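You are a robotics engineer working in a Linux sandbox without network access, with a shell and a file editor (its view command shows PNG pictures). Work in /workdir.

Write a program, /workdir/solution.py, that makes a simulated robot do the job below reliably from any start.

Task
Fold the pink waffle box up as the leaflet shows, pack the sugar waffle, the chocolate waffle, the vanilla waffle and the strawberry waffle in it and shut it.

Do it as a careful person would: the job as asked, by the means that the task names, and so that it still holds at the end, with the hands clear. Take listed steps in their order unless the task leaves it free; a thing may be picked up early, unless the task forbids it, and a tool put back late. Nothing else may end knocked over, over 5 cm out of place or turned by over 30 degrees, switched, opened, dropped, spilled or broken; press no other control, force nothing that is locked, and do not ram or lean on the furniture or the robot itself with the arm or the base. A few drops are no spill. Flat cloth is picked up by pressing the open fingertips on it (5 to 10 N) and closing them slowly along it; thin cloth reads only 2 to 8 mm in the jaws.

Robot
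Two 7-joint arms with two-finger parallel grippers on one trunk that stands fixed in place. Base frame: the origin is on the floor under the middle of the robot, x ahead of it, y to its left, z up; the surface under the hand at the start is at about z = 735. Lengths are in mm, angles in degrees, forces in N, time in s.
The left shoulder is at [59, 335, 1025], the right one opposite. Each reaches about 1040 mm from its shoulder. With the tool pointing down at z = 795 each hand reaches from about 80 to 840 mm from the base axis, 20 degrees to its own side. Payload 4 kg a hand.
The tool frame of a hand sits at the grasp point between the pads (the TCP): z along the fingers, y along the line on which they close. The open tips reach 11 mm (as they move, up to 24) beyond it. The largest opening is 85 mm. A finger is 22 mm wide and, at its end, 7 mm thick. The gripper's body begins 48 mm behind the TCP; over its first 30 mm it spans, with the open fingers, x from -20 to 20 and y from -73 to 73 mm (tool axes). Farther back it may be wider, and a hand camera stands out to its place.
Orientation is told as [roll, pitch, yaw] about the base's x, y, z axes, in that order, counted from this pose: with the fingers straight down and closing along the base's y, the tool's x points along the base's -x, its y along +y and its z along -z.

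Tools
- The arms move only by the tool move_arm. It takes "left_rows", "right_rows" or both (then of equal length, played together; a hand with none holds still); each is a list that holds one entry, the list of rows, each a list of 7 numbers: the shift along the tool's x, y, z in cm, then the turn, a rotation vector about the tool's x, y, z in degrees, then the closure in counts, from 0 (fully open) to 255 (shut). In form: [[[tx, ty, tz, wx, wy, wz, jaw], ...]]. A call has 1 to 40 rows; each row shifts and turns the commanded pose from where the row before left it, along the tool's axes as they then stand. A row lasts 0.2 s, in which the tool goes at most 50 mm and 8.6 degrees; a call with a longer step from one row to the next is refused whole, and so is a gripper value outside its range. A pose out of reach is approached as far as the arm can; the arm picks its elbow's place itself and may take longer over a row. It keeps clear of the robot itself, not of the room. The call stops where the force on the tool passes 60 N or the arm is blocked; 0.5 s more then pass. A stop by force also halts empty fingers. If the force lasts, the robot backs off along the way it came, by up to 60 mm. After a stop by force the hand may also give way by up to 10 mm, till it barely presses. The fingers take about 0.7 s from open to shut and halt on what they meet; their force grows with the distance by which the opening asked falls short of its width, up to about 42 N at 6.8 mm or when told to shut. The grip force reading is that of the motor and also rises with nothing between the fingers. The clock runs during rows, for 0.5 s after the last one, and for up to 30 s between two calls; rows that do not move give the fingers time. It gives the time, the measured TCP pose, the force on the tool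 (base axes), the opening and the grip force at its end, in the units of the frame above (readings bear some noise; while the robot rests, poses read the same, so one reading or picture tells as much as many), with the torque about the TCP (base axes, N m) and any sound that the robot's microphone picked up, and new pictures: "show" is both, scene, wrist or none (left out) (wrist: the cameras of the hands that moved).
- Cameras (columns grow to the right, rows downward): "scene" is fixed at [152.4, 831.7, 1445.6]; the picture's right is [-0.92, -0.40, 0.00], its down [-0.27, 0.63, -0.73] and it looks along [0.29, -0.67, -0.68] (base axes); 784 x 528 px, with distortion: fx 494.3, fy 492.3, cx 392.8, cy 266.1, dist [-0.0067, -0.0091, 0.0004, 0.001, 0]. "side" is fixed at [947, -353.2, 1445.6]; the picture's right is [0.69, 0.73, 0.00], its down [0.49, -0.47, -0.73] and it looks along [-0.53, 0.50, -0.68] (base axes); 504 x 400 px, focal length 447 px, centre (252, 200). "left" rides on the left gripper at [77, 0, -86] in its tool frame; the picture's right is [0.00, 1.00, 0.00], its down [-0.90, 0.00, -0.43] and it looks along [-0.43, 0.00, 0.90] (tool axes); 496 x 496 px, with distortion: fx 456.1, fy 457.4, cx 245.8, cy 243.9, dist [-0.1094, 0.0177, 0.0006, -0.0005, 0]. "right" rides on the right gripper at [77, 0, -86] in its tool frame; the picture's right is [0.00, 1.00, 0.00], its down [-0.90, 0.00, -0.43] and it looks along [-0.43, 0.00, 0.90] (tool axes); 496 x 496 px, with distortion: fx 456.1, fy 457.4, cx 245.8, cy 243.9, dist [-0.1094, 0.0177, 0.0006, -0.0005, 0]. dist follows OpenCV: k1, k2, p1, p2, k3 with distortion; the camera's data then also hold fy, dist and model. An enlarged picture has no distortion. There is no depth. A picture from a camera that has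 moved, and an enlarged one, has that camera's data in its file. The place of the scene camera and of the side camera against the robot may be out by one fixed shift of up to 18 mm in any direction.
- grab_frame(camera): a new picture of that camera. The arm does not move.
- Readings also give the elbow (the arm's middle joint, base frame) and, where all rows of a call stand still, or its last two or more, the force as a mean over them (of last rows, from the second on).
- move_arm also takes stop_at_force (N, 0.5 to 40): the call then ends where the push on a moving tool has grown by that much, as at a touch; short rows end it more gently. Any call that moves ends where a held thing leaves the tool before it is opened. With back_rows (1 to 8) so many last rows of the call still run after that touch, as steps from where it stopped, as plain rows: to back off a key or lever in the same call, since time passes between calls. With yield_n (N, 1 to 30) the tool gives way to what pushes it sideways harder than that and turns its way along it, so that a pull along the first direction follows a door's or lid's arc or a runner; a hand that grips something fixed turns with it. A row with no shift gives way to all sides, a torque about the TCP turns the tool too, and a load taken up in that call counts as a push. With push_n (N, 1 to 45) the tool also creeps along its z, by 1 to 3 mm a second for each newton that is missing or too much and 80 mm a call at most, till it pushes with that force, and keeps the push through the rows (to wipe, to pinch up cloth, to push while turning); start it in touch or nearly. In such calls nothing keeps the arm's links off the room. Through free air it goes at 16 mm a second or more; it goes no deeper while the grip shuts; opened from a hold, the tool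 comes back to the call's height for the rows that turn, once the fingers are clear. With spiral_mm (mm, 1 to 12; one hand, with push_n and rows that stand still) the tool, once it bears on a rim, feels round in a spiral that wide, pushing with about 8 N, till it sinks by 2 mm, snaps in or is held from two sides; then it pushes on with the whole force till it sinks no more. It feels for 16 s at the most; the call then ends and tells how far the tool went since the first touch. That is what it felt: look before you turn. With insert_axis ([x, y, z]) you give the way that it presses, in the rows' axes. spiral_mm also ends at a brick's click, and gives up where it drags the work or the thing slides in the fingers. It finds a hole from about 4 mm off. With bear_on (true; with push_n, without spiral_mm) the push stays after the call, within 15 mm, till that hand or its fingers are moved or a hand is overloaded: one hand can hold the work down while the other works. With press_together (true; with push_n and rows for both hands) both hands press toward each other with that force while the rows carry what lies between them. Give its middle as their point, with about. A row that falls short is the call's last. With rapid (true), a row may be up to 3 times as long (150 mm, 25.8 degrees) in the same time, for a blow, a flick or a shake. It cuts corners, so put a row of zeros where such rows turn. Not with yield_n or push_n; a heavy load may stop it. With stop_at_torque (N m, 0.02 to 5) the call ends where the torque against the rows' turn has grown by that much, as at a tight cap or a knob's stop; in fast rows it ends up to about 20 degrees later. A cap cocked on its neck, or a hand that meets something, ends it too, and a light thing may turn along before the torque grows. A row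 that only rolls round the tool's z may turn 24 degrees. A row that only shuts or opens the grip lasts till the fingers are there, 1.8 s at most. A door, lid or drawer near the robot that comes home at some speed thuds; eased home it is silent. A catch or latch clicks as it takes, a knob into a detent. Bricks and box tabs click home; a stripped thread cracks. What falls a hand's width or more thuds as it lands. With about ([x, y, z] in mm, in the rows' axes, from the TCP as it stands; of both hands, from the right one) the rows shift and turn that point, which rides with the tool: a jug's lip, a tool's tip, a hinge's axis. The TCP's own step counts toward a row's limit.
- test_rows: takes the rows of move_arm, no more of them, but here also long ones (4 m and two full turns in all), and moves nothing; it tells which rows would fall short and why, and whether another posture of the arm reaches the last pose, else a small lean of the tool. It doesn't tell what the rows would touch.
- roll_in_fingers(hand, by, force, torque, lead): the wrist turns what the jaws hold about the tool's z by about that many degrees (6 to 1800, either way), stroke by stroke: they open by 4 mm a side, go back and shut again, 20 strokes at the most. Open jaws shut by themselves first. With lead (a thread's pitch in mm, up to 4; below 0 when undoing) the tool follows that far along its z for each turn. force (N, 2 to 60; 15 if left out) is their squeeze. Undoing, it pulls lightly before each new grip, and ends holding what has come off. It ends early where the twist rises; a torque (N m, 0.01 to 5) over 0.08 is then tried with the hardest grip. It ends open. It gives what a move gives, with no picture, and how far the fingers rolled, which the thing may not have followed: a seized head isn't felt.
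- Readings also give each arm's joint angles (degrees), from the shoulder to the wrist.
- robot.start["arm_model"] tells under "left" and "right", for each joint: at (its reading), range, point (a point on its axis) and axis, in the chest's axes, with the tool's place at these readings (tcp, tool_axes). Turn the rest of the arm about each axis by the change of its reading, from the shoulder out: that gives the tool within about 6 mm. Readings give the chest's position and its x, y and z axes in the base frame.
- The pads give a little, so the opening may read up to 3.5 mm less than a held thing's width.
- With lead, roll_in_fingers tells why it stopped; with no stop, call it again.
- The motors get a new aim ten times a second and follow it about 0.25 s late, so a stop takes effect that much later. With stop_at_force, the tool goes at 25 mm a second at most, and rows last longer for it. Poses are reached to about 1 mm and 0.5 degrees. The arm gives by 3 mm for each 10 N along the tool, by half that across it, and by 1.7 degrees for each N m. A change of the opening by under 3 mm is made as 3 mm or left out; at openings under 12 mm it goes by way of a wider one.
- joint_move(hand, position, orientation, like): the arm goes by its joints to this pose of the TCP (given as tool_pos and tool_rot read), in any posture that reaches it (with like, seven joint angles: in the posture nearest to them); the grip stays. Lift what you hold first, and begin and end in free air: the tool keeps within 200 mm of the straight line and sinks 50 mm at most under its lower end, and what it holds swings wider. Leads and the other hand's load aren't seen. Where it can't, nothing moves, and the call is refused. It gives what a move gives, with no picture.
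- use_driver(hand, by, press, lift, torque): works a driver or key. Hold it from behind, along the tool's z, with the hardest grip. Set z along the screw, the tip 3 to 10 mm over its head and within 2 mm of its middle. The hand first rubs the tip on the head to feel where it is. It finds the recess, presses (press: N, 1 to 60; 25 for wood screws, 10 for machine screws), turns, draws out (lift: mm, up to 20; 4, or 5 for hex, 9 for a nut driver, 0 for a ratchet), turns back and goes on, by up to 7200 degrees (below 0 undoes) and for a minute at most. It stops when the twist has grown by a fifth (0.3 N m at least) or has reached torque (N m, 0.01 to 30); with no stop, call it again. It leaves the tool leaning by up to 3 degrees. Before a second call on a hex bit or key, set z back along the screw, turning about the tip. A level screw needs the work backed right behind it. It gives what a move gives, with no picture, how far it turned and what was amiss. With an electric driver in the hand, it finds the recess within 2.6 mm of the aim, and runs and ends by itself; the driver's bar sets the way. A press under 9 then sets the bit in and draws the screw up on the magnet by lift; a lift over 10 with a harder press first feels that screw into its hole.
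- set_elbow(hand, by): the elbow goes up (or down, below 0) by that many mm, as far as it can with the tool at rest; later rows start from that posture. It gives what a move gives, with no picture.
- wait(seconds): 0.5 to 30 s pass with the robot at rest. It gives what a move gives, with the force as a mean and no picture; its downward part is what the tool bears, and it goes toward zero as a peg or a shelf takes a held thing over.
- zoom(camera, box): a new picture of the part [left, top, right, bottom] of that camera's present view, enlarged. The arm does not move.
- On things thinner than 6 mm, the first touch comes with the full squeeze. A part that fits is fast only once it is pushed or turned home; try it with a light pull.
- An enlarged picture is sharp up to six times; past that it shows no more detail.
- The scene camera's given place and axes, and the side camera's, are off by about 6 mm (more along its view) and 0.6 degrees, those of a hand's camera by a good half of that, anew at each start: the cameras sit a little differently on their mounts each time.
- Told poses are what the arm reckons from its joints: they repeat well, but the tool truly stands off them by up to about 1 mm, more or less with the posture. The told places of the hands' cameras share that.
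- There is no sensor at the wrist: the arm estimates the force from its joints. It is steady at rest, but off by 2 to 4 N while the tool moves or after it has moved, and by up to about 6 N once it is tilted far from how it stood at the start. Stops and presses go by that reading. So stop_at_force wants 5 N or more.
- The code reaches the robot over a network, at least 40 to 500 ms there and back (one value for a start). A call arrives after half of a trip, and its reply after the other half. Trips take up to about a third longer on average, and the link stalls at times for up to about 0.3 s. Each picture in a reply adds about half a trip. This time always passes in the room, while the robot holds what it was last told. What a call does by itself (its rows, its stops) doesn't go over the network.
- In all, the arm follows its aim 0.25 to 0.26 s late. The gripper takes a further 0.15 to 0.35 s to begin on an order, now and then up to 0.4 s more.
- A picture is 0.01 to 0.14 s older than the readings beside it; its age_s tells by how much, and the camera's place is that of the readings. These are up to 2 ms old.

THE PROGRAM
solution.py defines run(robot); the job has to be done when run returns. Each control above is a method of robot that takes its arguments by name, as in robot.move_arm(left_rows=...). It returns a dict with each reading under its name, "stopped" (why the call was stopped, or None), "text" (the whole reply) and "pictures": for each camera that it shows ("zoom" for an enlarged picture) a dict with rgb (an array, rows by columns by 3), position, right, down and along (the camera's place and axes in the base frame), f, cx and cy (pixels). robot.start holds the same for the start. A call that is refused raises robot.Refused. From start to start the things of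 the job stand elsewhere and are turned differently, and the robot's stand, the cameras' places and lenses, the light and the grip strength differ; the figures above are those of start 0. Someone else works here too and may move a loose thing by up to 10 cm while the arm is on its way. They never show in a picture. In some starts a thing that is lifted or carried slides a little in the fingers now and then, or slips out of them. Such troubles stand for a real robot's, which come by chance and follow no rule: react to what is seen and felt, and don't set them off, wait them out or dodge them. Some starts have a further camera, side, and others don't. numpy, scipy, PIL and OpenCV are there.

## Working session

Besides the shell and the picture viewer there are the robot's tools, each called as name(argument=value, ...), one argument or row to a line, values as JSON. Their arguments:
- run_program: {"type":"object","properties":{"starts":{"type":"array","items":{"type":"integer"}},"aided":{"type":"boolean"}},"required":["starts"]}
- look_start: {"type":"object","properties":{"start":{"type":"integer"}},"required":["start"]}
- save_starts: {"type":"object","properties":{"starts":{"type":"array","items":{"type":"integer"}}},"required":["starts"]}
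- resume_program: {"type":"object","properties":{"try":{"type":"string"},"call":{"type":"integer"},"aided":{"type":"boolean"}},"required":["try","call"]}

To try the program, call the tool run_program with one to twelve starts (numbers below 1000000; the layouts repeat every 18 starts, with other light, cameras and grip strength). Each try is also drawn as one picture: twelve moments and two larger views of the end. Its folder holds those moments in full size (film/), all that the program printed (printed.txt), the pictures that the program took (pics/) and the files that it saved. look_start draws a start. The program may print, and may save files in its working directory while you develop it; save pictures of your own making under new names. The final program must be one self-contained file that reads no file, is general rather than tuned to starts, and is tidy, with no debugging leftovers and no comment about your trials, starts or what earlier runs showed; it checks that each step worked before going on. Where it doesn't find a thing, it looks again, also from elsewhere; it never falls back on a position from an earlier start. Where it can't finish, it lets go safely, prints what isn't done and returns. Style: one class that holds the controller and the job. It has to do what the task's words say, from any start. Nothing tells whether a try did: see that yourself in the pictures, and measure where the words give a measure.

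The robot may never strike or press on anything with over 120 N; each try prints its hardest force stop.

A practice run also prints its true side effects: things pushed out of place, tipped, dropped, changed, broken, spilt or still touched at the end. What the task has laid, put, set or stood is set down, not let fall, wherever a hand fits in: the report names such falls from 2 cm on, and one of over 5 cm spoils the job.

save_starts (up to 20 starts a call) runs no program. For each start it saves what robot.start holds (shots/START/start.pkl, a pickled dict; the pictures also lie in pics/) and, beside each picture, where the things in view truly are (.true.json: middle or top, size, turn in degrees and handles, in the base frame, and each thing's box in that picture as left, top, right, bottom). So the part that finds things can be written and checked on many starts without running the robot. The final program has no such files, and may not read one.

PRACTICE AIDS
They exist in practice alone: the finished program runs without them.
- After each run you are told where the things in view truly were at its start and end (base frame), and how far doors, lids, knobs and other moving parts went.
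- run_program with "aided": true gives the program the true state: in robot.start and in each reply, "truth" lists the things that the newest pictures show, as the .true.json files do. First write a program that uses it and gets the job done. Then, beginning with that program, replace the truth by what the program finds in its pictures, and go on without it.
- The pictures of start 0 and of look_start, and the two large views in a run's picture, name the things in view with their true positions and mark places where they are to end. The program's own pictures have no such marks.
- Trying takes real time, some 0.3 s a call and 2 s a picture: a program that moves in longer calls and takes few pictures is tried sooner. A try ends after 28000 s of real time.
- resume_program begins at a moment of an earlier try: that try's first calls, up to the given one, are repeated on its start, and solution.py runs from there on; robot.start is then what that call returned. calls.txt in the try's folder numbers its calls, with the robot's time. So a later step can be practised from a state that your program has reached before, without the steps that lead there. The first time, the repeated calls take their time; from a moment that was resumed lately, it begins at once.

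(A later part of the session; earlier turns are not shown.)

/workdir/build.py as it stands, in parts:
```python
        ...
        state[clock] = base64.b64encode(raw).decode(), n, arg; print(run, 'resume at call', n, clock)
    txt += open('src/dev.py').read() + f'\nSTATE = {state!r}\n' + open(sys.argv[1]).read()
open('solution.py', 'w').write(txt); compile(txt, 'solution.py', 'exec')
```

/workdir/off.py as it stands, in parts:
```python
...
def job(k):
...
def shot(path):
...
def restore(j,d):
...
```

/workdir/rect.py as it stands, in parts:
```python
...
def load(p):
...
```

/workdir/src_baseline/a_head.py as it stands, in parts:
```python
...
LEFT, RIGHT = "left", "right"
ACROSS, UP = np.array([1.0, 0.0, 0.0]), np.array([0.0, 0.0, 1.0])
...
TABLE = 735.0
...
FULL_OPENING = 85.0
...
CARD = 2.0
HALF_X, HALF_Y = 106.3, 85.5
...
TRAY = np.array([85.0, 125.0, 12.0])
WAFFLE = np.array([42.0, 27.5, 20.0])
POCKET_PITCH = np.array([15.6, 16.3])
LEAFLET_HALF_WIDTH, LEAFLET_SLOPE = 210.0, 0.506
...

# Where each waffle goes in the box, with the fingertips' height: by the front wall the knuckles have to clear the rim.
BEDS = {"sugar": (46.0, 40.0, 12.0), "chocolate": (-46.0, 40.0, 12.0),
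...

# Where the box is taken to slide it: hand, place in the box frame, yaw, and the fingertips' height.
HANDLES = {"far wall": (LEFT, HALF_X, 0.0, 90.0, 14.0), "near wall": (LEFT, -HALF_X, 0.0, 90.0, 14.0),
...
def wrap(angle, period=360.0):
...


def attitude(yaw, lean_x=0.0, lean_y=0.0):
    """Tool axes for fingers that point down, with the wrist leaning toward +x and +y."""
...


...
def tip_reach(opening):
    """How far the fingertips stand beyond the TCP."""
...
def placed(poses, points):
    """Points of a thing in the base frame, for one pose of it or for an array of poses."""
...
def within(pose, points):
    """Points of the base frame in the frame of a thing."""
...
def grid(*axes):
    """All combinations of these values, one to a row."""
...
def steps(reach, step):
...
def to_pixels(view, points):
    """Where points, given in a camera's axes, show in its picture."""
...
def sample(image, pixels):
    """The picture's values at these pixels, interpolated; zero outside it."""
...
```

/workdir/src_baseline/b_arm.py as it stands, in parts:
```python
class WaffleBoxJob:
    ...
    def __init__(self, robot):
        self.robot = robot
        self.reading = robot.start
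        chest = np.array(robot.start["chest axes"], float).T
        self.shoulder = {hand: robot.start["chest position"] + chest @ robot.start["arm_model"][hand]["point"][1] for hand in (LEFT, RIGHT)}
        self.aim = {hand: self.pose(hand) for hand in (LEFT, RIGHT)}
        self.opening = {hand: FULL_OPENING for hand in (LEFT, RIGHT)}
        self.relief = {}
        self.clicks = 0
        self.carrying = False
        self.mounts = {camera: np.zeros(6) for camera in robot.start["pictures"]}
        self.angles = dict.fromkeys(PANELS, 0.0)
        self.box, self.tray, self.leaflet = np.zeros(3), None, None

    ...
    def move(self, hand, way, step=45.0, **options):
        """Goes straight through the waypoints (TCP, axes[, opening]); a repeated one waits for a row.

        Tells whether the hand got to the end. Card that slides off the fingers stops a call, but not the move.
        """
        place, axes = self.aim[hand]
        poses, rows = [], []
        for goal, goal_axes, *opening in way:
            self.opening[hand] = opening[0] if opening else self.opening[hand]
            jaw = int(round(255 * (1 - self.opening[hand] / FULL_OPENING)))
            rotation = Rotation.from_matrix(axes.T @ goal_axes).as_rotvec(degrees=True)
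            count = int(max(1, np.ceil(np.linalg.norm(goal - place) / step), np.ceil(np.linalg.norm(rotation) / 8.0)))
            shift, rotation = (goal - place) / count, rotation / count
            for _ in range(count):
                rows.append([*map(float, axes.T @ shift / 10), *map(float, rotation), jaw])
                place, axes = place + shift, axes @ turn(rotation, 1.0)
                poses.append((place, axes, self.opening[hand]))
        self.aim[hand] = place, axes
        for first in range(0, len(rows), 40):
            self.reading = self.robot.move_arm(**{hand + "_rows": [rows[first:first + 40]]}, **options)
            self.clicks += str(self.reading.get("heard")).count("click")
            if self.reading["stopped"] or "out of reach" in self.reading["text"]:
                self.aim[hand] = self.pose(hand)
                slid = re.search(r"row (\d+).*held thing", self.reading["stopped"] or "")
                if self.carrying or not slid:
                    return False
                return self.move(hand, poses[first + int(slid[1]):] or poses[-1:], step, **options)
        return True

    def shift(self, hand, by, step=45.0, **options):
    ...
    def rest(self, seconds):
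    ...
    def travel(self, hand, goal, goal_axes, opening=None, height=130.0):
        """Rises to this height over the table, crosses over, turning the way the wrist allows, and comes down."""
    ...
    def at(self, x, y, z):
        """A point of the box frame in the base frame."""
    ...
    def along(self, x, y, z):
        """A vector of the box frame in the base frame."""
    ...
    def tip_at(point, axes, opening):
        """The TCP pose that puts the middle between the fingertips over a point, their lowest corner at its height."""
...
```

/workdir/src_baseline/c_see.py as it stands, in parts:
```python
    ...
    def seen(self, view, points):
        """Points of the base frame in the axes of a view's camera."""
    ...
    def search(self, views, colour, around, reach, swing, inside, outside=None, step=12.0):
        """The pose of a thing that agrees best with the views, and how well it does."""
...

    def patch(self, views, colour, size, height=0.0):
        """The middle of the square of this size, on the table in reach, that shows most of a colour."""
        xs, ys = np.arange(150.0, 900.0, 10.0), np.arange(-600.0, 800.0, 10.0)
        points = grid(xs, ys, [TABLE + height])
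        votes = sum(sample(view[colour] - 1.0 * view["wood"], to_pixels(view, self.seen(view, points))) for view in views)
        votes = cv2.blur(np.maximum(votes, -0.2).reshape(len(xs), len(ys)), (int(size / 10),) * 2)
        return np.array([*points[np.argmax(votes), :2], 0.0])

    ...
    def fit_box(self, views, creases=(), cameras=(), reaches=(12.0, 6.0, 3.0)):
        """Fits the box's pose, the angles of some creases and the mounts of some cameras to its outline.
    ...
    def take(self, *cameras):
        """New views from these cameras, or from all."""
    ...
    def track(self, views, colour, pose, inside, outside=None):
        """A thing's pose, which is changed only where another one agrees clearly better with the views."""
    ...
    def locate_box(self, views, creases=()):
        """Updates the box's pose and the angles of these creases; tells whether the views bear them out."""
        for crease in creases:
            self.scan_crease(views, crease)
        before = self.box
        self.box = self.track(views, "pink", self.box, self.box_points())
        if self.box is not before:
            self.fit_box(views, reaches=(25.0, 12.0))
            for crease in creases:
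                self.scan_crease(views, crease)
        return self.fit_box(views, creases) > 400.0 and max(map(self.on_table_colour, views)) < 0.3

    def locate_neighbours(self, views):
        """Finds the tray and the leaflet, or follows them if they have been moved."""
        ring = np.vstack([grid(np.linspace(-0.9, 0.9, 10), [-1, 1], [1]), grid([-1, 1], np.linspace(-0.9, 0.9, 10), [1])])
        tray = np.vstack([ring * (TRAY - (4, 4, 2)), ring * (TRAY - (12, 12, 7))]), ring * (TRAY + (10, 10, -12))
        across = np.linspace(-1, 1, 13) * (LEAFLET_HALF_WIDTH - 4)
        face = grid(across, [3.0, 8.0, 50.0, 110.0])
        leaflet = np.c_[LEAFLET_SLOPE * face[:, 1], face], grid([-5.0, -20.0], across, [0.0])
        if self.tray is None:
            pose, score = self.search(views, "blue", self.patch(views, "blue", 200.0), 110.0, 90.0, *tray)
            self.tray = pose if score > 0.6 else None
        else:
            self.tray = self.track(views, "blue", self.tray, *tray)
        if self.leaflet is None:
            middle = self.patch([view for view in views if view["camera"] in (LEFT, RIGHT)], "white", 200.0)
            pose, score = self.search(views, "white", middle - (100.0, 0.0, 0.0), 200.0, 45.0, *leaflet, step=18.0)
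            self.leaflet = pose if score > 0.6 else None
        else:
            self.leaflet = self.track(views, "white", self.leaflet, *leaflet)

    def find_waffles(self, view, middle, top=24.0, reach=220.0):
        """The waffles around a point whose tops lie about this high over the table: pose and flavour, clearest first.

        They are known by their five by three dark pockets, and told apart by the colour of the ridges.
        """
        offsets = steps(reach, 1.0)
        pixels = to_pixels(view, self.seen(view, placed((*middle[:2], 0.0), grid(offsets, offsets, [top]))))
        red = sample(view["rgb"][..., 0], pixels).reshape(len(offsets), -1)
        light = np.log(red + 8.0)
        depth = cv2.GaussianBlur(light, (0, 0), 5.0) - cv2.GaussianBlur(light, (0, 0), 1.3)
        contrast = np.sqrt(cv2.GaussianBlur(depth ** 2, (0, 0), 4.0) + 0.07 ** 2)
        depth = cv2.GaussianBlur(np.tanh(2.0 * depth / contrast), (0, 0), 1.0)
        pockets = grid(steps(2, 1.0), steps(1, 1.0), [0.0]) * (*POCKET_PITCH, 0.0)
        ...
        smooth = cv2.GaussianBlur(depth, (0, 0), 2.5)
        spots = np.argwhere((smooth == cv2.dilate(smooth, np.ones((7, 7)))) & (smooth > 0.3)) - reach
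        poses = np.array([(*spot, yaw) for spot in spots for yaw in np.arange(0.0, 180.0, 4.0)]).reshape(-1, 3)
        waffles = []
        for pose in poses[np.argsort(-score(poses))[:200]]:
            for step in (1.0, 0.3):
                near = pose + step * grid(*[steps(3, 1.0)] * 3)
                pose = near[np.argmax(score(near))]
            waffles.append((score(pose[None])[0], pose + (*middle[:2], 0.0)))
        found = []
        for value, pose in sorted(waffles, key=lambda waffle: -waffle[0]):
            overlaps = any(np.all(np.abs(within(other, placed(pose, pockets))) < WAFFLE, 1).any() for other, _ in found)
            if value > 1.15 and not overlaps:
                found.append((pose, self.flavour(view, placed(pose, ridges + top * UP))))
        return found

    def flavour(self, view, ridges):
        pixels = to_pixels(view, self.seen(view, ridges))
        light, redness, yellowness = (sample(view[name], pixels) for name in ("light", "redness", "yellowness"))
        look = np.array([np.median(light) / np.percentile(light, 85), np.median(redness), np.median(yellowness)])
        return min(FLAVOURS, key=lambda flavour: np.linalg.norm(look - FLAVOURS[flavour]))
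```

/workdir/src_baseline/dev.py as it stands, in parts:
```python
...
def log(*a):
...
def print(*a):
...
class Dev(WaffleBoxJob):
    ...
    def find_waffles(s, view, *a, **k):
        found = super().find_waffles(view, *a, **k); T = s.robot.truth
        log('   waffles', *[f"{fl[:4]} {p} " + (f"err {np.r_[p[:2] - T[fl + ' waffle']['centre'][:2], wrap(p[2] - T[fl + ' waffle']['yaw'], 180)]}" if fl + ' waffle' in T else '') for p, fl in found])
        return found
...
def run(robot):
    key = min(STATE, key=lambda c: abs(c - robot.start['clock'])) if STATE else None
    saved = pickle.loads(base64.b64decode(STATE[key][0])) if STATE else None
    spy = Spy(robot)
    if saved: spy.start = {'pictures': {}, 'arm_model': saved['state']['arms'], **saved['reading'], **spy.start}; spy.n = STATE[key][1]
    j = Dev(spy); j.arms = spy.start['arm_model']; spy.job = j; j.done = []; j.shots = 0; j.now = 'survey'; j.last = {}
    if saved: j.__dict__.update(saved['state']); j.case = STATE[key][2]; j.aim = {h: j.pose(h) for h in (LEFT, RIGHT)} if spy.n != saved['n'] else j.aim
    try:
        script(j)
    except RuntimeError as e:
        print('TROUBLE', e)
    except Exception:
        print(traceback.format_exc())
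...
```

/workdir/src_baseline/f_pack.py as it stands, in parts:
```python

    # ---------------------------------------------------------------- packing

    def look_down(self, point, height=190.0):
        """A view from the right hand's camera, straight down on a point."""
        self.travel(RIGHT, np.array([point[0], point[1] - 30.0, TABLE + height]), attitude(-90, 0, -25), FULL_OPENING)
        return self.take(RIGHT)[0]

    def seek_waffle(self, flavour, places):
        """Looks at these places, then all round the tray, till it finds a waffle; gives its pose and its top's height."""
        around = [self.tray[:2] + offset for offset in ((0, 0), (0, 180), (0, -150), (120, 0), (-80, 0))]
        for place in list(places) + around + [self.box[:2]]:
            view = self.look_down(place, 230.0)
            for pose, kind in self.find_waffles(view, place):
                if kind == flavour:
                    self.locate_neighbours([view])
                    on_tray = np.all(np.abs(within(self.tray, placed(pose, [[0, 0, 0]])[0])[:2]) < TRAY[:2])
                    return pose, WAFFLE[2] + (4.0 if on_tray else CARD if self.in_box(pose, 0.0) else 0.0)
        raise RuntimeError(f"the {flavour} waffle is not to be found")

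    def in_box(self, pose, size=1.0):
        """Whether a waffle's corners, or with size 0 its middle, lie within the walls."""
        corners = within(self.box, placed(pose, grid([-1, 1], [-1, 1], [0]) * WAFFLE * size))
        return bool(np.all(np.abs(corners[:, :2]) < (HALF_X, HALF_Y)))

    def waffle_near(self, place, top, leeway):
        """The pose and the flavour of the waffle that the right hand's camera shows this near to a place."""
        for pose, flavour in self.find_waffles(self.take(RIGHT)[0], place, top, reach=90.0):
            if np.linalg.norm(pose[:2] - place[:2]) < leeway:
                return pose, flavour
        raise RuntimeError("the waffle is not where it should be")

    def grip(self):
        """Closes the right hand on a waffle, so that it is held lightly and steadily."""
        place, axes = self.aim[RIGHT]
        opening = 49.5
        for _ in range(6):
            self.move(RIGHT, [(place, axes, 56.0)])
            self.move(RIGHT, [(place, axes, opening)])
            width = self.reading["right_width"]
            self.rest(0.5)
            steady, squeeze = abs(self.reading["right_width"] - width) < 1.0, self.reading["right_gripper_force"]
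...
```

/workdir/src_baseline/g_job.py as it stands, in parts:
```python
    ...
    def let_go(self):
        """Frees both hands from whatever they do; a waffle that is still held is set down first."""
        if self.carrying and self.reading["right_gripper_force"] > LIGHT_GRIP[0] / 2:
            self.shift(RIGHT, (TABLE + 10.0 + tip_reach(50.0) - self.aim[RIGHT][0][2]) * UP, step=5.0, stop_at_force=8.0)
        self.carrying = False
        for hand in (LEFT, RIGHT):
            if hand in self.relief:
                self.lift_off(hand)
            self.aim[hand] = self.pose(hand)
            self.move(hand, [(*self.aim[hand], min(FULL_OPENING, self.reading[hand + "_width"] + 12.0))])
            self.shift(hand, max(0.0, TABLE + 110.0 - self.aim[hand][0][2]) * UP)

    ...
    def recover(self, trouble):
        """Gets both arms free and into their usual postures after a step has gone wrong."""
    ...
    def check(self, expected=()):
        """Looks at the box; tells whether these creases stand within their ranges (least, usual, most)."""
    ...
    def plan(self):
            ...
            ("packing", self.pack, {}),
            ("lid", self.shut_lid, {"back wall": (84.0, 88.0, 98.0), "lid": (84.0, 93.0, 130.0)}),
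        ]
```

```bash
cd /workdir; cat > t21.py <<'E'
from off import *
from multiprocessing import Pool
def score_at(j, view, middle, top, yaw, reach=60.):
    offsets = steps(reach, 1.0)
    pixels = to_pixels(view, j.seen(view, placed((*middle[:2], 0.0), grid(offsets, offsets, [top]))))
    red = sample(view["rgb"][..., 0], pixels).reshape(len(offsets), -1)
    light = np.log(red + 8.0)
    depth = cv2.GaussianBlur(light, (0, 0), 5.0) - cv2.GaussianBlur(light, (0, 0), 1.3)
    contrast = np.sqrt(cv2.GaussianBlur(depth ** 2, (0, 0), 4.0) + 0.07 ** 2)
    depth = cv2.GaussianBlur(np.tanh(2.0 * depth / contrast), (0, 0), 1.0)
    pockets = grid(steps(2, 1.0), steps(1, 1.0), [0.0]) * (*POCKET_PITCH, 0.0)
    ridges = np.vstack([grid(np.arange(-2.5, 3), steps(1, 1.0), [0.0]), grid(steps(2, 1.0), np.arange(-1.5, 2), [0.0])]) * (*POCKET_PITCH, 0.0)
    best=[]
    for s in np.arange(0.88,1.121,0.005):
        def score(poses):
            v = [sample(depth, placed(poses, p*s)[..., 1::-1] + reach).mean(1) for p in (pockets, ridges)]
            return v[0]-v[1]
        pose=np.array([0,0,yaw])
        for step in (1.0,0.3):
            near = pose + step * grid(*[steps(3, 1.0)] * 3); pose = near[np.argmax(score(near))]
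        best.append((score(pose[None])[0], s, pose))
    v,s,pose=max(best,key=lambda b:b[0])
    cam=view['position']; P=np.r_[pose[:2]+middle[:2],TABLE+top]
    return cam+(P-cam)/s, v
def one(f):
    d=pickle.load(open(f,'rb'))
    if len(d['views'])!=1 or d['views'][0]['camera']!='right': return []
    out=[]
    for k,t in d['truth'].items():
        if k.endswith(' waffle') and t['n']==d['n']:
            c=np.array(t['centre']); cam=d['views'][0]['position']
            if np.linalg.norm(c-cam)>200: continue
            d=shot(f); j=job(0); restore(j,d); v=d['V'][0]
            top=c[2]+10-TABLE
            F=[p for p,_ in j.find_waffles(v,c,top,reach=90.) if np.linalg.norm(p[:2]-c[:2])<5]
            if not F: continue
            P,sc=score_at(j,v,F[0],top,F[0][2])
            out.append((f[5:-14],k[:2],c[2]>775,np.linalg.norm(c-cam),*(P-c-[0,0,10]),*(F[0][:2]-c[:2]),sc))
    return out
if __name__=='__main__':
    R=sum(Pool(4).map(one,sorted(glob.glob('runs/046_*/shot_*.pkl')+glob.glob('runs/044_*/shot_*.pkl'))),[])
    for held in (False,True):
        for lo,hi in ((0,160),(160,200)):
            A=np.array([r[4:] for r in R if r[2]==held and lo<r[3]<hi])
            if len(A): print(held,lo,hi,len(A),'mean',A.mean(0),'sd',A.std(0),'max',np.abs(A).max(0))
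    for run in sorted({r[0] for r in R}): print(run, np.array([r[6] for r in R if r[0]==run and r[2]]), np.array([r[6] for r in R if r[0]==run and not r[2]]))
E
python3 t21.py
```

```text
False 0 160 136 mean [ 0.4 -0.3  1.3  1.  -0.9  1.8] sd [1.1 1.1 1.2 1.1 0.8 0. ] max [3.1 4.1 3.4 3.  3.7 1.9]
False 160 200 190 mean [ 0.7 -0.3  0.9  0.9 -1.   1.7] sd [1.5 1.4 2.2 1.2 1.1 0.2] max [6.  4.4 6.5 3.3 3.7 1.9]
True 0 160 61 mean [ 0.1 -0.  -0.3 -0.1 -0.1  1.6] sd [1.9 1.  2.1 1.4 1.1 0.1] max [3.8 2.7 4.9 3.7 2.7 1.8]
044_start108 [ 1.   2.4 -1.  -2. ] [ 0.8  3.   0.6  2.3  2.3  2.2  2.2  2.3  2.3  2.2  2.3  2.2  2.3  2.3  2.3  2.2  2.3  2.3  2.3  2.3  1.7  2.3  2.3  2.2  2.2  2.3  1.7  2.2  1.7  2.3  2.3  2.3  2.3  2.2  2.3  2.2  2.3  2.2  2.2  2.2  2.2  2.3  2.3
  2.3  2.3  2.3  2.3  2.2  2.3  1.5  2.3  2.3  2.3  2.3  2.3  2.2  2.3  2.2  2.3  1.5  2.2  2.3  2.3  2.2  2.3  2.2  2.2  2.3  2.3  2.2  1.7  0.  -2.3  1.7 -3.1  0.   1.7 -4. ]
044_start109 [ 0.   2.8 -2.  -2. ] [ 1.5  1.5  1.7  1.5  1.7  1.5  2.3  1.5  0.8  1.1 -3.2  0.8  1.7 -3.2]
044_start110 [ 0.   3.3 -2.5 -2. ] [ 1.5  1.7  2.2  2.3  1.5  2.3  0.6 -2.4  1.5  1.1 -1.6]
044_start112 [ 1.   0.5 -1.5 -1. ] [-0.8 -1.5 -0.6  0.   1.1  1.5  0.6  0.8  0.6  2.3]
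044_start113 [-2.   2.4 -2.  -2. ] [-1.5 -2.3 -1.8  0.  -0.6  0.   2.2 -1.2 -3.2  0.  -1.2 -0.8]
044_start114 [ 0.5  3.8 -2.  -3.1] [ 0.   0.   0.8  0.   0.   0.8  0.  -6.5  0.8  0.6 -5.7]
044_start115 [ 0.   3.7 -2.5 -2.5] [ 2.2  0.   1.7  3.   3.3  3.   0.8  0.6 -3.2  1.5  1.1 -1.6]
044_start117 [-0.5 -0.5 -0.5 -2. ] [ 1.5  0.8  1.1  3.   2.3  3.   5.2  2.3 -4.8  2.3  1.7 -1.6]
044_start118 [-2.   2.4 -2.5 -2.5] [-1.5 -2.4 -2.3 -2.3 -1.5 -1.7 -3.2 -0.8 -1.7 -4. ]
044_start121 [-0.5] [0.8 0.  0.  2.2 1.7 3.  1.7 2.3 1.7 3.  1.7 2.3 1.7 3.  1.7 2.3 1.7 3.  2.3 3.  1.7 2.2 1.7 3.7 1.1 2.2 1.1 2.2 1.7 2.2 1.7 2.3 1.7 3.  1.7 2.2 1.7 3.  1.7 3.  2.3 3.  2.3 2.3 1.7 2.2 2.3 2.3 1.7 2.3 1.7 3.  1.1 2.2
 1.1 3.  1.1 3.7 1.7 2.2 1.1 3.  2.3 3.  1.7 3.  1.1 2.3 1.1 2.3 1.1 2.3 1.7 3.  1.7 2.3 1.1 3.  1.1 2.3 1.1]
044_start122 [ 0.   1.9 -1.5 -1.5] [-0.8  3.  -1.2 -0.8 -0.6  0.8 -0.8 -0.6 -4.8  0.7 -0.6  0. ]
046_start1013 [-0.5  3.5 -2.  -2. ] [-0.8 -0.8 -0.6  0.8 -0.6  0.8 -0.8  0.  -3.2  0.  -0.6 -0.8 -0.6  0. ]
046_start1014 [ 0.   3.8 -2.  -2. ] [-0.8 -0.6  0.8 -0.6  0.8  1.5  0.  -4.   0.8  0.6  0.8  1.1 -5.6]
046_start1015 [ 0.   3.9 -1.5 -2. ] [ 2.3  0.   1.7  3.8  3.4  3.   5.2  2.3 -3.2  2.3  1.7  0. ]
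046_start1016 [ 0.5  3.8 -1.5 -0.5] [ 0.   1.5  0.6  1.5  1.7  0.  -3.1  0.6 -3.2  0.8  2.2  0.8]
046_start1017 [-1.   4.9 -0.5 -2. ] [ 0.   5.1 -0.6  1.5  2.2  2.3 -0.8  1.7 -2.4  1.5  2.3 -0.8]
```

```bash
cd /workdir; python3 - <<'E'
import re
def sub(path, old, new, count=1):
    t=open(path).read(); assert t.count(old)>=1, (path, old); open(path,'w').write(t.replace(old,new,count))
sub('src/a_head.py', t_old:=open('src/a_head.py').read().split('# Where each waffle goes')[1].split('# Where the box is taken')[0],
''' in the box, and how the hand leans there so that its knuckles clear the nearest wall.
BEDS = {"sugar": (47.5, 40.0, -3.0), "chocolate": (-47.5, 40.0, -3.0),
        "vanilla": (47.5, -27.0, 6.0), "strawberry": (-47.5, -27.0, 6.0)}

# The fingertips' heights with a waffle, and the grip that holds it without leaving a dent.
CARRYING_HEIGHT, SHIFTING_HEIGHT, LOWEST_HEIGHT = 70.0, 45.0, 7.0
EMPTY_GRIP, LIGHT_GRIP = 0.8, (2.2, 6.5)

''')
sub('src/b_arm.py','''        self.carrying = False
        self.mounts''','''        self.carrying = False
        self.laid = set()
        self.mounts''')
sub('src/b_arm.py','''        Tells whether the hand got to the end. Card that slides off the fingers stops a call, but not the move.
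''','''        Tells whether the hand got to the end. Card that slides off the fingers stops a call, but not the move;
        nor does a waffle that only slides in them.
''')
sub('src/b_arm.py','''            if self.reading["stopped"] or "out of reach" in self.reading["text"]:
''','''            if self.carrying and self.reading[hand + "_gripper_force"] < EMPTY_GRIP:
                self.carrying = False
                raise RuntimeError("a waffle has slipped out of the fingers")
            if self.reading["stopped"] or "out of reach" in self.reading["text"]:
''')
sub('src/b_arm.py','if self.carrying or not slid:','if not slid:')
t=open('src/c_see.py').read()
t=t.replace('''        """The waffles around a point whose tops lie about this high over the table: pose and flavour, clearest first.

        They are known by their five by three dark pockets, and told apart by the colour of the ridges.
        """''','''        """The waffles around a point whose tops lie about this high over the table: pose, top and flavour, clearest first.

        They are known by their five by three dark pockets, and told apart by the colour of the ridges.
        One whose pockets show clearly too large or too small lies higher or lower than that.
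        """''')
t=t.replace('''        def score(poses):
            values = [sample(depth, placed(poses, points)[..., 1::-1] + reach).mean(1) for points in (pockets, ridges)]''','''        def score(poses, size=1.0):
            values = [sample(depth, placed(poses, size * points)[..., 1::-1] + reach).mean(1) for points in (pockets, ridges)]''')
a=t.index('            waffles.append((score(pose[None])[0], pose + (*middle[:2], 0.0)))'); b=t.index('    def flavour(self')
t=t[:a]+'''            waffles.append(max((score(pose[None], size)[0], size, *pose) for size in 1.0 + steps(0.13, 0.02)))
        found = []
        for value, size, x, y, yaw in sorted(waffles, reverse=True):
            shown = np.array([middle[0] + x, middle[1] + y, yaw])
            point = np.array([*shown[:2], TABLE + top])
            if abs(size - 1.0) > 0.05:
                point = view["position"] + (point - view["position"]) / size
            pose, height = np.array([*point[:2], yaw]), point[2] - TABLE
            overlaps = any(np.all(np.abs(within(other, placed(pose, pockets))) < WAFFLE, 1).any() for other, *_ in found)
            if value > 1.15 and not overlaps:
                found.append((pose, height, self.flavour(view, placed(shown, size * ridges + top * UP))))
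        return found

'''+t[b:]
# tray and leaflet separately
a=t.index('    def locate_neighbours'); b=t.index('    def find_waffles')
t=t[:a]+'''    def locate_tray(self, views):
        """Finds the tray, or follows it if it has been moved."""
        ring = np.vstack([grid(np.linspace(-0.9, 0.9, 10), [-1, 1], [1]), grid([-1, 1], np.linspace(-0.9, 0.9, 10), [1])])
        points = np.vstack([ring * (TRAY - (4, 4, 2)), ring * (TRAY - (12, 12, 7))]), ring * (TRAY + (10, 10, -12))
        if self.tray is None:
            pose, score = self.search(views, "blue", self.patch(views, "blue", 200.0), 110.0, 90.0, *points)
            self.tray = pose if score > 0.6 else None
        else:
            self.tray = self.track(views, "blue", self.tray, *points)

    def locate_leaflet(self, views):
        """Finds the leaflet, or follows it if it has been moved."""
        across = np.linspace(-1, 1, 13) * (LEAFLET_HALF_WIDTH - 4)
        face = grid(across, [3.0, 8.0, 50.0, 110.0])
        points = np.c_[LEAFLET_SLOPE * face[:, 1], face], grid([-5.0, -20.0], across, [0.0])
        if self.leaflet is None:
            middle = self.patch([view for view in views if view["camera"] in (LEFT, RIGHT)], "white", 200.0)
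            pose, score = self.search(views, "white", middle - (100.0, 0.0, 0.0), 200.0, 45.0, *points, step=18.0)
            self.leaflet = pose if score > 0.6 else None
        else:
            self.leaflet = self.track(views, "white", self.leaflet, *points)

    def locate_neighbours(self, views):
        self.locate_tray(views)
        self.locate_leaflet(views)

'''+t[b:]
open('src/c_see.py','w').write(t)
open('src/f_pack.py','w').write('''
    # ---------------------------------------------------------------- packing

    def look_down(self, point, height=190.0):
        """A view from the right hand's camera, straight down on a point."""
        self.travel(RIGHT, np.array([point[0], point[1] - 30.0, TABLE + height]), attitude(-90, 0, -25), FULL_OPENING)
        return self.take(RIGHT)[0]

    def seek_waffle(self, flavour, places):
        """Looks at these places, then all round the tray, till it finds a waffle; gives its pose and its top's height."""
        around = [self.tray[:2] + offset for offset in ((0, 0), (0, 180), (0, -150), (120, 0), (-80, 0))]
        for place in list(places) + around + [self.box[:2]]:
            view = self.look_down(place, 230.0)
            for pose, top, kind in self.find_waffles(view, place):
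                if kind == flavour:
                    self.locate_tray([view])
                    on_tray = np.all(np.abs(within(self.tray, placed(pose, [[0, 0, 0]])[0])[:2]) < TRAY[:2])
                    flat = WAFFLE[2] + (4.0 if on_tray else CARD if self.in_box(pose, 0.0) else 0.0)
                    return pose, top if top > flat + 8.0 else flat
        raise RuntimeError(f"the {flavour} waffle is not to be found")

    def in_box(self, pose, size=1.0):
        """Whether a waffle's corners, or with size 0 its middle, lie within the walls."""
        corners = within(self.box, placed(pose, grid([-1, 1], [-1, 1], [0]) * WAFFLE * size))
        return bool(np.all(np.abs(corners[:, :2]) < (HALF_X, HALF_Y)))

    def waffle_near(self, place, top, leeway):
        """The pose, the top and the flavour of the waffle that the right hand's camera shows this near to a place."""
        for waffle in self.find_waffles(self.take(RIGHT)[0], place, top, reach=90.0):
            if np.linalg.norm(waffle[0][:2] - place[:2]) < leeway:
                return waffle
        raise RuntimeError("the waffle is not where it should be")

    def grip(self):
        """Closes the right hand on a waffle, so that it is held lightly and steadily."""
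        place, axes = self.aim[RIGHT]
        opening = 48.0
        for _ in range(6):
            self.move(RIGHT, [(place, axes, 56.0)])
            self.move(RIGHT, [(place, axes, opening)])
            width = self.reading["right_width"]
            self.rest(0.5)
            steady, squeeze = abs(self.reading["right_width"] - width) < 1.0, self.reading["right_gripper_force"]
            if steady and LIGHT_GRIP[0] < squeeze < LIGHT_GRIP[1]:
                self.carrying = True
                return
            opening += -0.8 if steady and squeeze <= LIGHT_GRIP[0] else 0.5
        raise RuntimeError("the fingers get no hold of the waffle")

    def pick(self, flavour, pose, top):
        """Takes a waffle by its long sides, as far down as the fingers get; gives how far their tips are below its top."""
        def grasp(tips):
            return self.tip_at(np.array([*pose[:2], TABLE + tips]), attitude(-45 + wrap(pose[2] + 45, 180)), 50.0)

        opening, bite = (61.0, 6.0) if self.in_box(pose, 0.0) else (64.0, 15.0)
        self.travel(RIGHT, *grasp(top + 45.0), opening, height=70.0)
        pose, top, kind = self.waffle_near(pose, top, 25.0)
        if kind != flavour:
            raise RuntimeError(f"the {flavour} waffle is not where it should be")
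        self.move(RIGHT, [grasp(top + 20.0), grasp(top + 8.0)])
        pose, *_ = self.waffle_near(pose, top, 8.0)
        if not self.move(RIGHT, [grasp(top + 6.0), grasp(top - bite)], step=4.0, stop_at_force=7.0):
            self.shift(RIGHT, 2.0 * UP)
            bite = grasp(top)[0][2] - self.aim[RIGHT][0][2]
            if bite < 4.0:
                raise RuntimeError(f"the fingers met something at the {flavour} waffle")
        self.grip()
        return bite

    def lay(self, flavour, bite):
        """Carries the waffle over its bed, sees how it sits in the fingers by now, and sets it down."""
        x, y, lean = BEDS[flavour]
        height = SHIFTING_HEIGHT if self.in_box(self.aim[RIGHT][0] * (1, 1, 0), 0.0) else CARRYING_HEIGHT
        self.shift(RIGHT, (TABLE + height + tip_reach(50.0) - self.aim[RIGHT][0][2]) * UP, step=20.0)
        for _ in range(2):
            before = self.box
            self.travel(RIGHT, *self.tip_at(self.at(x, y, height), self.axes(0), 50.0), height=height - 3.0)
            self.locate_box(self.take())
            if np.linalg.norm(self.box - before) < 6.0:
                break
        pose, top, _ = self.waffle_near(self.aim[RIGHT][0], height + bite, 25.0)
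        x -= (pose[:2] - self.aim[RIGHT][0][:2]) @ self.along(1, 0, 0)[:2]
        down = max(LOWEST_HEIGHT, CARD + WAFFLE[2] - (top - height))
        way = [self.tip_at(self.at(x, y, tips), self.axes(0, 0, lean), 50.0) for tips in (height, down + 20.0, down)]
        self.move(RIGHT, way[:2], step=20.0)
        self.move(RIGHT, way[2:], step=4.0, stop_at_force=7.0)
        self.carrying = False
        self.move(RIGHT, [(*self.aim[RIGHT], 58.0)])
        self.shift(RIGHT, -70.0 * self.aim[RIGHT][1][:, 2])
        self.laid.add(flavour)

    def packed(self):
        """The flavours of the waffles that lie flat in their beds."""
        view, flat = self.look_down(self.at(0, 0, 0)), CARD + WAFFLE[2]
        return {flavour for pose, top, flavour in self.find_waffles(view, self.box, flat, reach=130.0)
                if self.in_box(pose) and top < flat + 8.0 and np.linalg.norm(pose[:2] - self.at(*BEDS[flavour])[:2]) < 15.0}

    def pack(self):
        """Packs the waffles one by one. One that is moved or slips, even into the box, is looked for and taken again."""
        tries, places = dict.fromkeys(BEDS, 0), []
        for _ in range(14):
            packed = self.packed()
            left = [flavour for flavour in BEDS if flavour not in packed or (flavour not in self.laid and tries[flavour] < 4)]
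            if not left:
                return
            flavour = min(left, key=lambda flavour: tries[flavour] // 3)
            tries[flavour] += 1
            self.laid.discard(flavour)
            try:
                self.lay(flavour, self.pick(flavour, *self.seek_waffle(flavour, places)))
                places = []
            except RuntimeError as trouble:
                places = [self.aim[RIGHT][0][:2]]
                self.recover(trouble)
                self.check()
        raise RuntimeError(f"the {flavour} waffle did not get into the box")
''')
sub('src/g_job.py','''        if self.carrying and self.reading["right_gripper_force"] > LIGHT_GRIP[0] / 2:
            self.shift(RIGHT, (TABLE + 10.0 + tip_reach(50.0) - self.aim[RIGHT][0][2]) * UP, step=5.0, stop_at_force=8.0)
        self.carrying = False
''','''        if self.carrying:
            self.carrying = False
            self.shift(RIGHT, (TABLE + LOWEST_HEIGHT + tip_reach(50.0) - self.aim[RIGHT][0][2]) * UP, step=5.0, stop_at_force=7.0)
''')
sub('src/dev.py','''f"{fl[:4]} {p} " + (f"err {np.r_[p[:2] - T[fl + ' waffle']['centre'][:2], wrap(p[2] - T[fl + ' waffle']['yaw'], 180)]}" if fl + ' waffle' in T else '') for p, fl in found]''',
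'''f"{fl[:4]} {p} top {h:.0f} " + (f"err {np.r_[p[:2] - T[fl + ' waffle']['centre'][:2], wrap(p[2] - T[fl + ' waffle']['yaw'], 180), h + 725 - T[fl + ' waffle']['centre'][2]]}" if fl + ' waffle' in T else '') for p, h, fl in found]''')
E
cat > t22.py <<'E'
from off import *
import time
from multiprocessing import Pool
def one(f):
    d=pickle.load(open(f,'rb'))
    if len(d['views'])!=1 or d['views'][0]['camera']!='right' or d['step']!='packing': return []
    d=shot(f); j=job(0); restore(j,d); v=d['V'][0]; cam=v['position']
    T={k[:-7]:np.array(t['centre']) for k,t in d['truth'].items() if k.endswith(' waffle') and t['n']==d['n']}
    if not T: return []
    k=min(T,key=lambda k:np.linalg.norm(T[k]-cam)); c=T[k]; dist=np.linalg.norm(c-cam); out=[]
    for dz in (0,-20) if dist>220 else (0,-8,8):
        t0=time.process_time(); F=j.find_waffles(v,c,c[2]+10-TABLE+dz,reach=220. if dist>220 else 90.); cpu=time.process_time()-t0
        G=[(p,h) for p,h,fl in F if fl==k and np.linalg.norm(p[:2]-c[:2])<15]
        false=sum(all(np.linalg.norm(p[:2]-np.array(t['centre'][:2]))>35 for kk,t in d['truth'].items() if kk.endswith(' waffle')) for p,h,fl in F)
        out.append((dist>220,dz,f,false,cpu,*( (*(G[0][0][:2]-c[:2]),G[0][1]+725-c[2]) if G else (np.nan,)*3)))
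    return out
if __name__=='__main__':
    R=sum(Pool(4).map(one,sorted(glob.glob('runs/046_*/shot_*.pkl')+glob.glob('runs/044_start11*/shot_*.pkl'))),[])
    for key in sorted({r[:2] for r in R}):
        A=np.array([r[3:] for r in R if r[:2]==key]); m=np.isnan(A[:,2])
        print(key,len(A),'missed',m.sum(),'false',A[:,0].sum(),'cpu',A[:,1].mean().round(2),'sd',A[~m,2:].std(0),'max',np.abs(A[~m,2:]).max(0),'mean',A[~m,2:].mean(0))
    print([r[2] for r in R if r[1]==0 and (np.isnan(r[5]) or r[3] or abs(r[7])>1)])
E
python3 t22.py
```

```text
(np.False_, -8) 148 missed 16 false 1.0 cpu 0.4 sd [1.9 1.5 2.8] max [7.3 6.6 8. ] mean [ 0.1 -1.4 -0.7]
(np.False_, 0) 148 missed 16 false 0.0 cpu 0.4 sd [1.3 1.1 0. ] max [3.7 3.7 0. ] mean [-0.2 -1.1  0. ]
(np.False_, 8) 148 missed 16 false 1.0 cpu 0.4 sd [2.2 1.4 4.1] max [6.6 4.6 8. ] mean [-1.3 -0.4  2.4]
(np.True_, -20) 112 missed 12 false 0.0 cpu 0.65 sd [0.9 0.9 4. ] max [ 3.4  2.9 20. ] mean [-0.5 -1.1  0.3]
(np.True_, 0) 112 missed 12 false 0.0 cpu 0.65 sd [0.7 0.7 0. ] max [1.7 3.  0. ] mean [-0.4 -1.2  0. ]
['runs/044_start110/shot_0298.pkl', 'runs/044_start112/shot_0298.pkl', 'runs/044_start112/shot_0302.pkl', 'runs/044_start112/shot_0304.pkl', 'runs/044_start112/shot_0325.pkl', 'runs/044_start112/shot_0327.pkl', 'runs/044_start113/shot_0300.pkl', 'runs/044_start114/shot_0298.pkl', 'runs/044_start115/shot_0296.pkl', 'runs/044_start117/shot_0342.pkl', 'runs/044_start117/shot_0346.pkl', 'runs/044_start117/shot_0348.pkl', 'runs/044_start117/shot_0369.pkl', 'runs/044_start117/shot_0371.pkl', 'runs/044_start118/shot_0311.pkl', 'runs/046_start1013/shot_0297.pkl', 'runs/046_start1014/shot_0295.pkl', 'runs/046_start1015/shot_0295.pkl', 'runs/046_start1016/shot_0297.pkl', 'runs/046_start1016/shot_0301.pkl', 'runs/046_start1016/shot_0303.pkl',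 'runs/046_start1016/shot_0324.pkl', 'runs/046_start1016/shot_0326.pkl', 'runs/046_start1017/shot_0342.pkl', 'runs/046_start1017/shot_0346.pkl', 'runs/046_start1017/shot_0348.pkl', 'runs/046_start1017/shot_0369.pkl', 'runs/046_start1017/shot_0371.pkl']
```

```bash
cd /workdir; cat > t23.py <<'E'
from off import *
import sys
for f in sys.argv[1:]:
    d=shot(f); j=job(0); restore(j,d); v=d['V'][0]; cam=v['position']
    T={k[:-7]:np.array(t['centre']) for k,t in d['truth'].items() if k.endswith(' waffle') and t['n']==d['n']}
    k=min(T,key=lambda k:np.linalg.norm(T[k]-cam)); c=T[k]
    print(f,k,c,cam,j.find_waffles(v,c,c[2]+10-TABLE,reach=120.))
E
python3 t23.py runs/046_start1016/shot_0{297,301,303}.pkl runs/046_start1017/shot_0{342,346,348}.pkl runs/044_start118/shot_0311.pkl; grep -A1 -E '^#(300|302) ' runs/046_start1016/log.txt | grep waffles
```

```text
runs/046_start1016/shot_0297.pkl strawberry [467. -85. 749.] [ 482.5  111.6 1036.2] []
runs/046_start1016/shot_0301.pkl vanilla [ 413. -140.  749.] [ 439.1 -169.8  910.6] [(array([ 497.3, -221.3,  137.4]), np.float64(24.0), 'sugar')]
runs/046_start1016/shot_0303.pkl vanilla [ 413. -140.  749.] [ 440.3 -168.6  874.1] [(array([ 497.3, -221. ,  137.3]), np.float64(24.0), 'sugar')]
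runs/046_start1017/shot_0342.pkl strawberry [385. -75. 749.] [ 494.9  101.3 1035.8] []
runs/046_start1017/shot_0346.pkl vanilla [ 351. -143.  749.] [ 385.  -164.8  910.3] [(array([ 439.7, -189.3,  156.7]), np.float64(24.0), 'sugar')]
runs/046_start1017/shot_0348.pkl vanilla [ 351. -143.  749.] [ 385.2 -164.5  873.8] [(array([ 439.3, -189.3,  156.7]), np.float64(24.0), 'sugar')]
runs/044_start118/shot_0311.pkl sugar [489. -57. 749.] [ 457.2  141.8 1036.8] []
   waffles suga [ 497.3 -221.3  137.7] err [ 3.3 -1.3  0.7] choc [ 549.6 -167.6  131.6] err [ 1.6 -1.6 -0.4]
   waffles suga [ 497.3 -221.   137.3] err [ 3.3 -1.   0.3]
```

```bash
cd /workdir; cat > ed.py <<'E'
def sub(path, old, new, count=1):
    path='/workdir/src/'+path; t=open(path).read(); assert t.count(old)>=1, (path, old); open(path,'w').write(t.replace(old,new,count))
E
python3 - <<'E'
from ed import sub
sub('f_pack.py','self.in_box(self.aim[RIGHT][0] * (1, 1, 0), 0.0)','self.in_box((*self.aim[RIGHT][0][:2], 0.0), 0.0)')
sub('f_pack.py','height=height - 3.0)','height=0.0)')
sub('c_see.py','''        """Updates the box's pose and the angles of these creases; tells whether the views bear them out."""
''','''        """Updates the box's pose and the angles of these creases; tells whether the views bear them out.

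        A lid that is nearly shut has no outline of its own, so its angle is told only by what it covers.
        """
''')
sub('c_see.py','''        return self.fit_box(views, creases) > 400.0 and max(map(self.on_table_colour, views)) < 0.3''','''        outline = self.fit_box(views, [crease for crease in creases if crease != "lid"])
        return outline > 400.0 and max(map(self.on_table_colour, views)) < 0.3''')
sub('g_job.py','"back wall": (84.0, 88.0, 98.0)','"back wall": (80.0, 88.0, 100.0)')
sub('dev.py',"if saved: j.__dict__.update(saved['state']);","if saved: j.__dict__.update(saved['state']);")
E
python3 build.py exp.py 046_start1013:back_wall 046_start1014:back_wall 046_start1015:back_wall 046_start1017:back_wall
```

```text
046_start1013 resume at call 295 498.8
046_start1014 resume at call 293 539.6
046_start1015 resume at call 293 541.0
046_start1017 resume at call 340 562.8
```

resume_program(
  try="046_start1013",
  call=295,
  aided=true,
)

```text
start 1013: the program ran to its end; ended at 691 s after 141 calls; force stops 0; side effects: none; picture: runs/049_start1013/film.png
truly, at the start (base frame, mm): pink waffle box middle [349.0, 253.0, 736.0], turned -7.0 degrees; sugar waffle middle [437.0, -159.0, 749.0], turned 56.0 degrees; pink waffle box inside top [350.0, 255.0, 737.0], turned -7.0 degrees; chocolate waffle middle [376.0, -114.0, 749.0], turned 51.0 degrees; vanilla waffle middle [369.0, -251.0, 749.0], turned 53.0 degrees; strawberry waffle middle [308.0, -206.0, 749.0], turned 57.0 degrees; pink waffle box right side middle [479.0, 237.0, 736.0], turned to 0.0 degrees (shut 90.0, open 0.0); waffle tray middle [372.0, -182.0, 741.0], turned -36.0 degrees; pink waffle box right front ear middle [465.0, 126.0, 736.0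], turned to -0.0 degrees (shut 90.0, open 0.0); pink waffle box right back ear middle [492.0, 345.0, 736.0], turned to 0.0 degrees (shut 90.0, open 0.0); waffle box leaflet middle [739.0, 102.0, 868.0], turned -87.0 degrees; pink waffle box front wall middle [335.0, 144.0, 736.0], turned to -0.0 degrees (shut 90.0, open 0.0); pink waffle box back wall middle [363.0, 362.0, 736.0], turned to -0.0 degrees (shut 90.0, open 0.0); pink waffle box wall top middle [332.0, 117.0, 736.0], turned to -0.0 degrees (shut 90.0, open 0.0); pink waffle box inner wall middle [329.0, 91.0, 736.0], turned to -0.0 degrees (shut 90.0, open 0.0); pink waffle box right lid wing middle [497.0, 455.0, 736.0], turned to 0.0 degrees (shut 90.0, open 0.0)
truly, at the end (base frame, mm): pink waffle box inside top [494.0, 87.0, 737.0], turned 0.0 degrees; pink waffle box wall top middle [494.0, 2.0, 785.0], turned to 83.3 degrees (shut 90.0, open 0.0); pink waffle box front wall middle [494.0, -1.0, 761.0], turned to 89.4 degrees (shut 90.0, open 0.0); pink waffle box inner wall middle [494.0, 5.0, 762.0], turned to 95.8 degrees (shut 90.0, open 0.0); pink waffle box lid flap middle [494.0, 9.0, 758.0], turned to 85.1 degrees (shut 90.0, open 0.0); pink waffle box lid middle [494.0, 91.0, 782.0], turned to 94.7 degrees (shut 90.0, open 0.0); pink waffle box left lid wing middle [392.0, 89.0, 762.0], turned to 89.9 degrees (shut 90.0, open 0.0); pink waffle box right lid wing middle [596.0, 89.0, 762.0], turned to 89.5 degrees (shut 90.0, open 0.0); pink waffle box left side middle [387.0, 85.0, 761.0], turned to 89.6 degrees (shut 90.0, open 0.0); pink waffle box right side middle [600.0, 85.0, 761.0], turned to 89.6 degrees (shut 90.0, open 0.0); pink waffle box back wall middle [494.0, 172.0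, 761.0], turned to 87.6 degrees (shut 90.0, open 0.0); waffle tray middle [373.0, -182.0, 741.0], turned -36.0 degrees; waffle box leaflet middle [739.0, 102.0, 868.0], turned -87.0 degrees
truly, parts that move: pink waffle box right side turns from 90 (shut) to 0 (open) degrees: 0 at the start, 0 to 89.7 on the way, 89.6 at the end; pink waffle box right front ear turns from 90 (shut) to 0 (open) degrees: -0 at the start, -0 to -0 on the way, -0 at the end; pink waffle box right back ear turns from 90 (shut) to 0 (open) degrees: 0 at the start, 0 to 90 on the way, 89.4 at the end; pink waffle box front wall turns from 90 (shut) to 0 (open) degrees: -0 at the start, -0 to 89.5 on the way, 89.4 at the end; pink waffle box back wall turns from 90 (shut) to 0 (open) degrees: -0 at the start, -0 to 90.5 on the way, 87.6 at the end; pink waffle box wall top turns from 90 (shut) to 0 (open) degrees: -0 at the start, -0 to 83.3 on the way, 83.3 at the end; pink waffle box inner wall turns from 90 (shut) to 0 (open) degrees: -0 at the start, -0 to 95.8 on the way, 95.8 at the end; pink waffle box right lid wing turns from 90 (shut) to 0 (open) degrees: 0 at the start, 0 to 89.9 on the way, 89.5 at the end
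ALL DONE, clicks 2
```

resume_program(
  try="046_start1015",
  call=293,
  aided=true,
)

```text
start 1015: the program ran to its end; ended at 751 s after 140 calls; force stops 0; side effects: none; picture: runs/050_start1015/film.png
truly, at the start (base frame, mm): pink waffle box middle [417.0, 228.0, 736.0], turned 9.0 degrees; sugar waffle middle [411.0, -136.0, 749.0], turned 164.0 degrees; pink waffle box inside top [417.0, 229.0, 737.0], turned 9.0 degrees; chocolate waffle middle [388.0, -208.0, 749.0], turned 159.0 degrees; vanilla waffle middle [520.0, -170.0, 749.0], turned 161.0 degrees; strawberry waffle middle [497.0, -242.0, 749.0], turned 165.0 degrees; waffle tray middle [454.0, -189.0, 741.0], turned 72.0 degrees; pink waffle box front wall middle [434.0, 119.0, 736.0], turned to -0.0 degrees (shut 90.0, open 0.0); pink waffle box wall top middle [438.0, 92.0, 736.0], turned to -0.0 degrees (shut 90.0, open 0.0); pink waffle box inner wall middle [442.0, 66.0, 736.0], turned to -0.0 degrees (shut 90.0, open 0.0); pink waffle box left side middle [288.0, 208.0, 736.0], turned to 0.0 degrees (shut 90.0, open 0.0); pink waffle box right side middle [546.0, 247.0, 736.0], turned to 0.0 degrees (shut 90.0, open 0.0); pink waffle box left front ear middle [305.0, 97.0, 736.0], turned to -0.0 degrees (shut 90.0, open 0.0); pink waffle box back wall middle [400.0, 336.0, 736.0], turned to -0.0 degrees (shut 90.0, open 0.0); pink waffle box right front ear middle [563.0, 137.0, 736.0], turned to -0.0 degrees (shut 90.0, open 0.0); pink waffle box left back ear middle [272.0, 316.0, 736.0], turned to 0.0 degrees (shut 90.0, open 0.0)
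truly, at the end (base frame, mm): pink waffle box inside top [481.0, 45.0, 737.0], turned 1.0 degrees; pink waffle box wall top middle [482.0, -40.0, 785.0], turned to 83.7 degrees (shut 90.0, open 0.0); pink waffle box front wall middle [483.0, -42.0, 761.0], turned to 89.4 degrees (shut 90.0, open 0.0); pink waffle box inner wall middle [482.0, -36.0, 762.0], turned to 95.4 degrees (shut 90.0, open 0.0); pink waffle box lid flap middle [482.0, -32.0, 758.0], turned to 85.1 degrees (shut 90.0, open 0.0); pink waffle box lid middle [481.0, 50.0, 782.0], turned to 94.7 degrees (shut 90.0, open 0.0); waffle tray middle [454.0, -189.0, 741.0], turned 72.0 degrees; pink waffle box right lid wing middle [584.0, 48.0, 762.0], turned to 89.6 degrees (shut 90.0, open 0.0); pink waffle box left lid wing middle [379.0, 46.0, 762.0], turned to 90.5 degrees (shut 90.0, open 0.0); pink waffle box right side middle [588.0, 45.0, 761.0], turned to 89.8 degrees (shut 90.0, open 0.0); pink waffle box back wall middle [480.0, 130.0, 761.0], turned to 87.6 degrees (shut 90.0, open 0.0); pink waffle box left side middle [375.0, 42.0, 761.0], turned to 89.6 degrees (shut 90.0, open 0.0); waffle box leaflet middle [794.0, 197.0, 868.0], turned -77.0 degrees
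truly, parts that move: pink waffle box front wall turns from 90 (shut) to 0 (open) degrees: -0 at the start, -0 to 89.7 on the way, 89.4 at the end; pink waffle box wall top turns from 90 (shut) to 0 (open) degrees: -0 at the start, -0 to 83.7 on the way, 83.7 at the end; pink waffle box inner wall turns from 90 (shut) to 0 (open) degrees: -0 at the start, -0 to 95.4 on the way, 95.4 at the end; pink waffle box left side turns from 90 (shut) to 0 (open) degrees: 0 at the start, 0 to 89.6 on the way, 89.6 at the end; pink waffle box right side turns from 90 (shut) to 0 (open) degrees: 0 at the start, 0 to 89.8 on the way, 89.8 at the end; pink waffle box left front ear turns from 90 (shut) to 0 (open) degrees: -0 at the start, -0 to 89.6 on the way, 89.6 at the end; pink waffle box back wall turns from 90 (shut) to 0 (open) degrees: -0 at the start, -0 to 90.5 on the way, 87.6 at the end; pink waffle box right front ear turns from 90 (shut) to 0 (open) degrees: -0 at the start, -0 to -0 on the way, -0 at the end
ALL DONE, clicks 2
```

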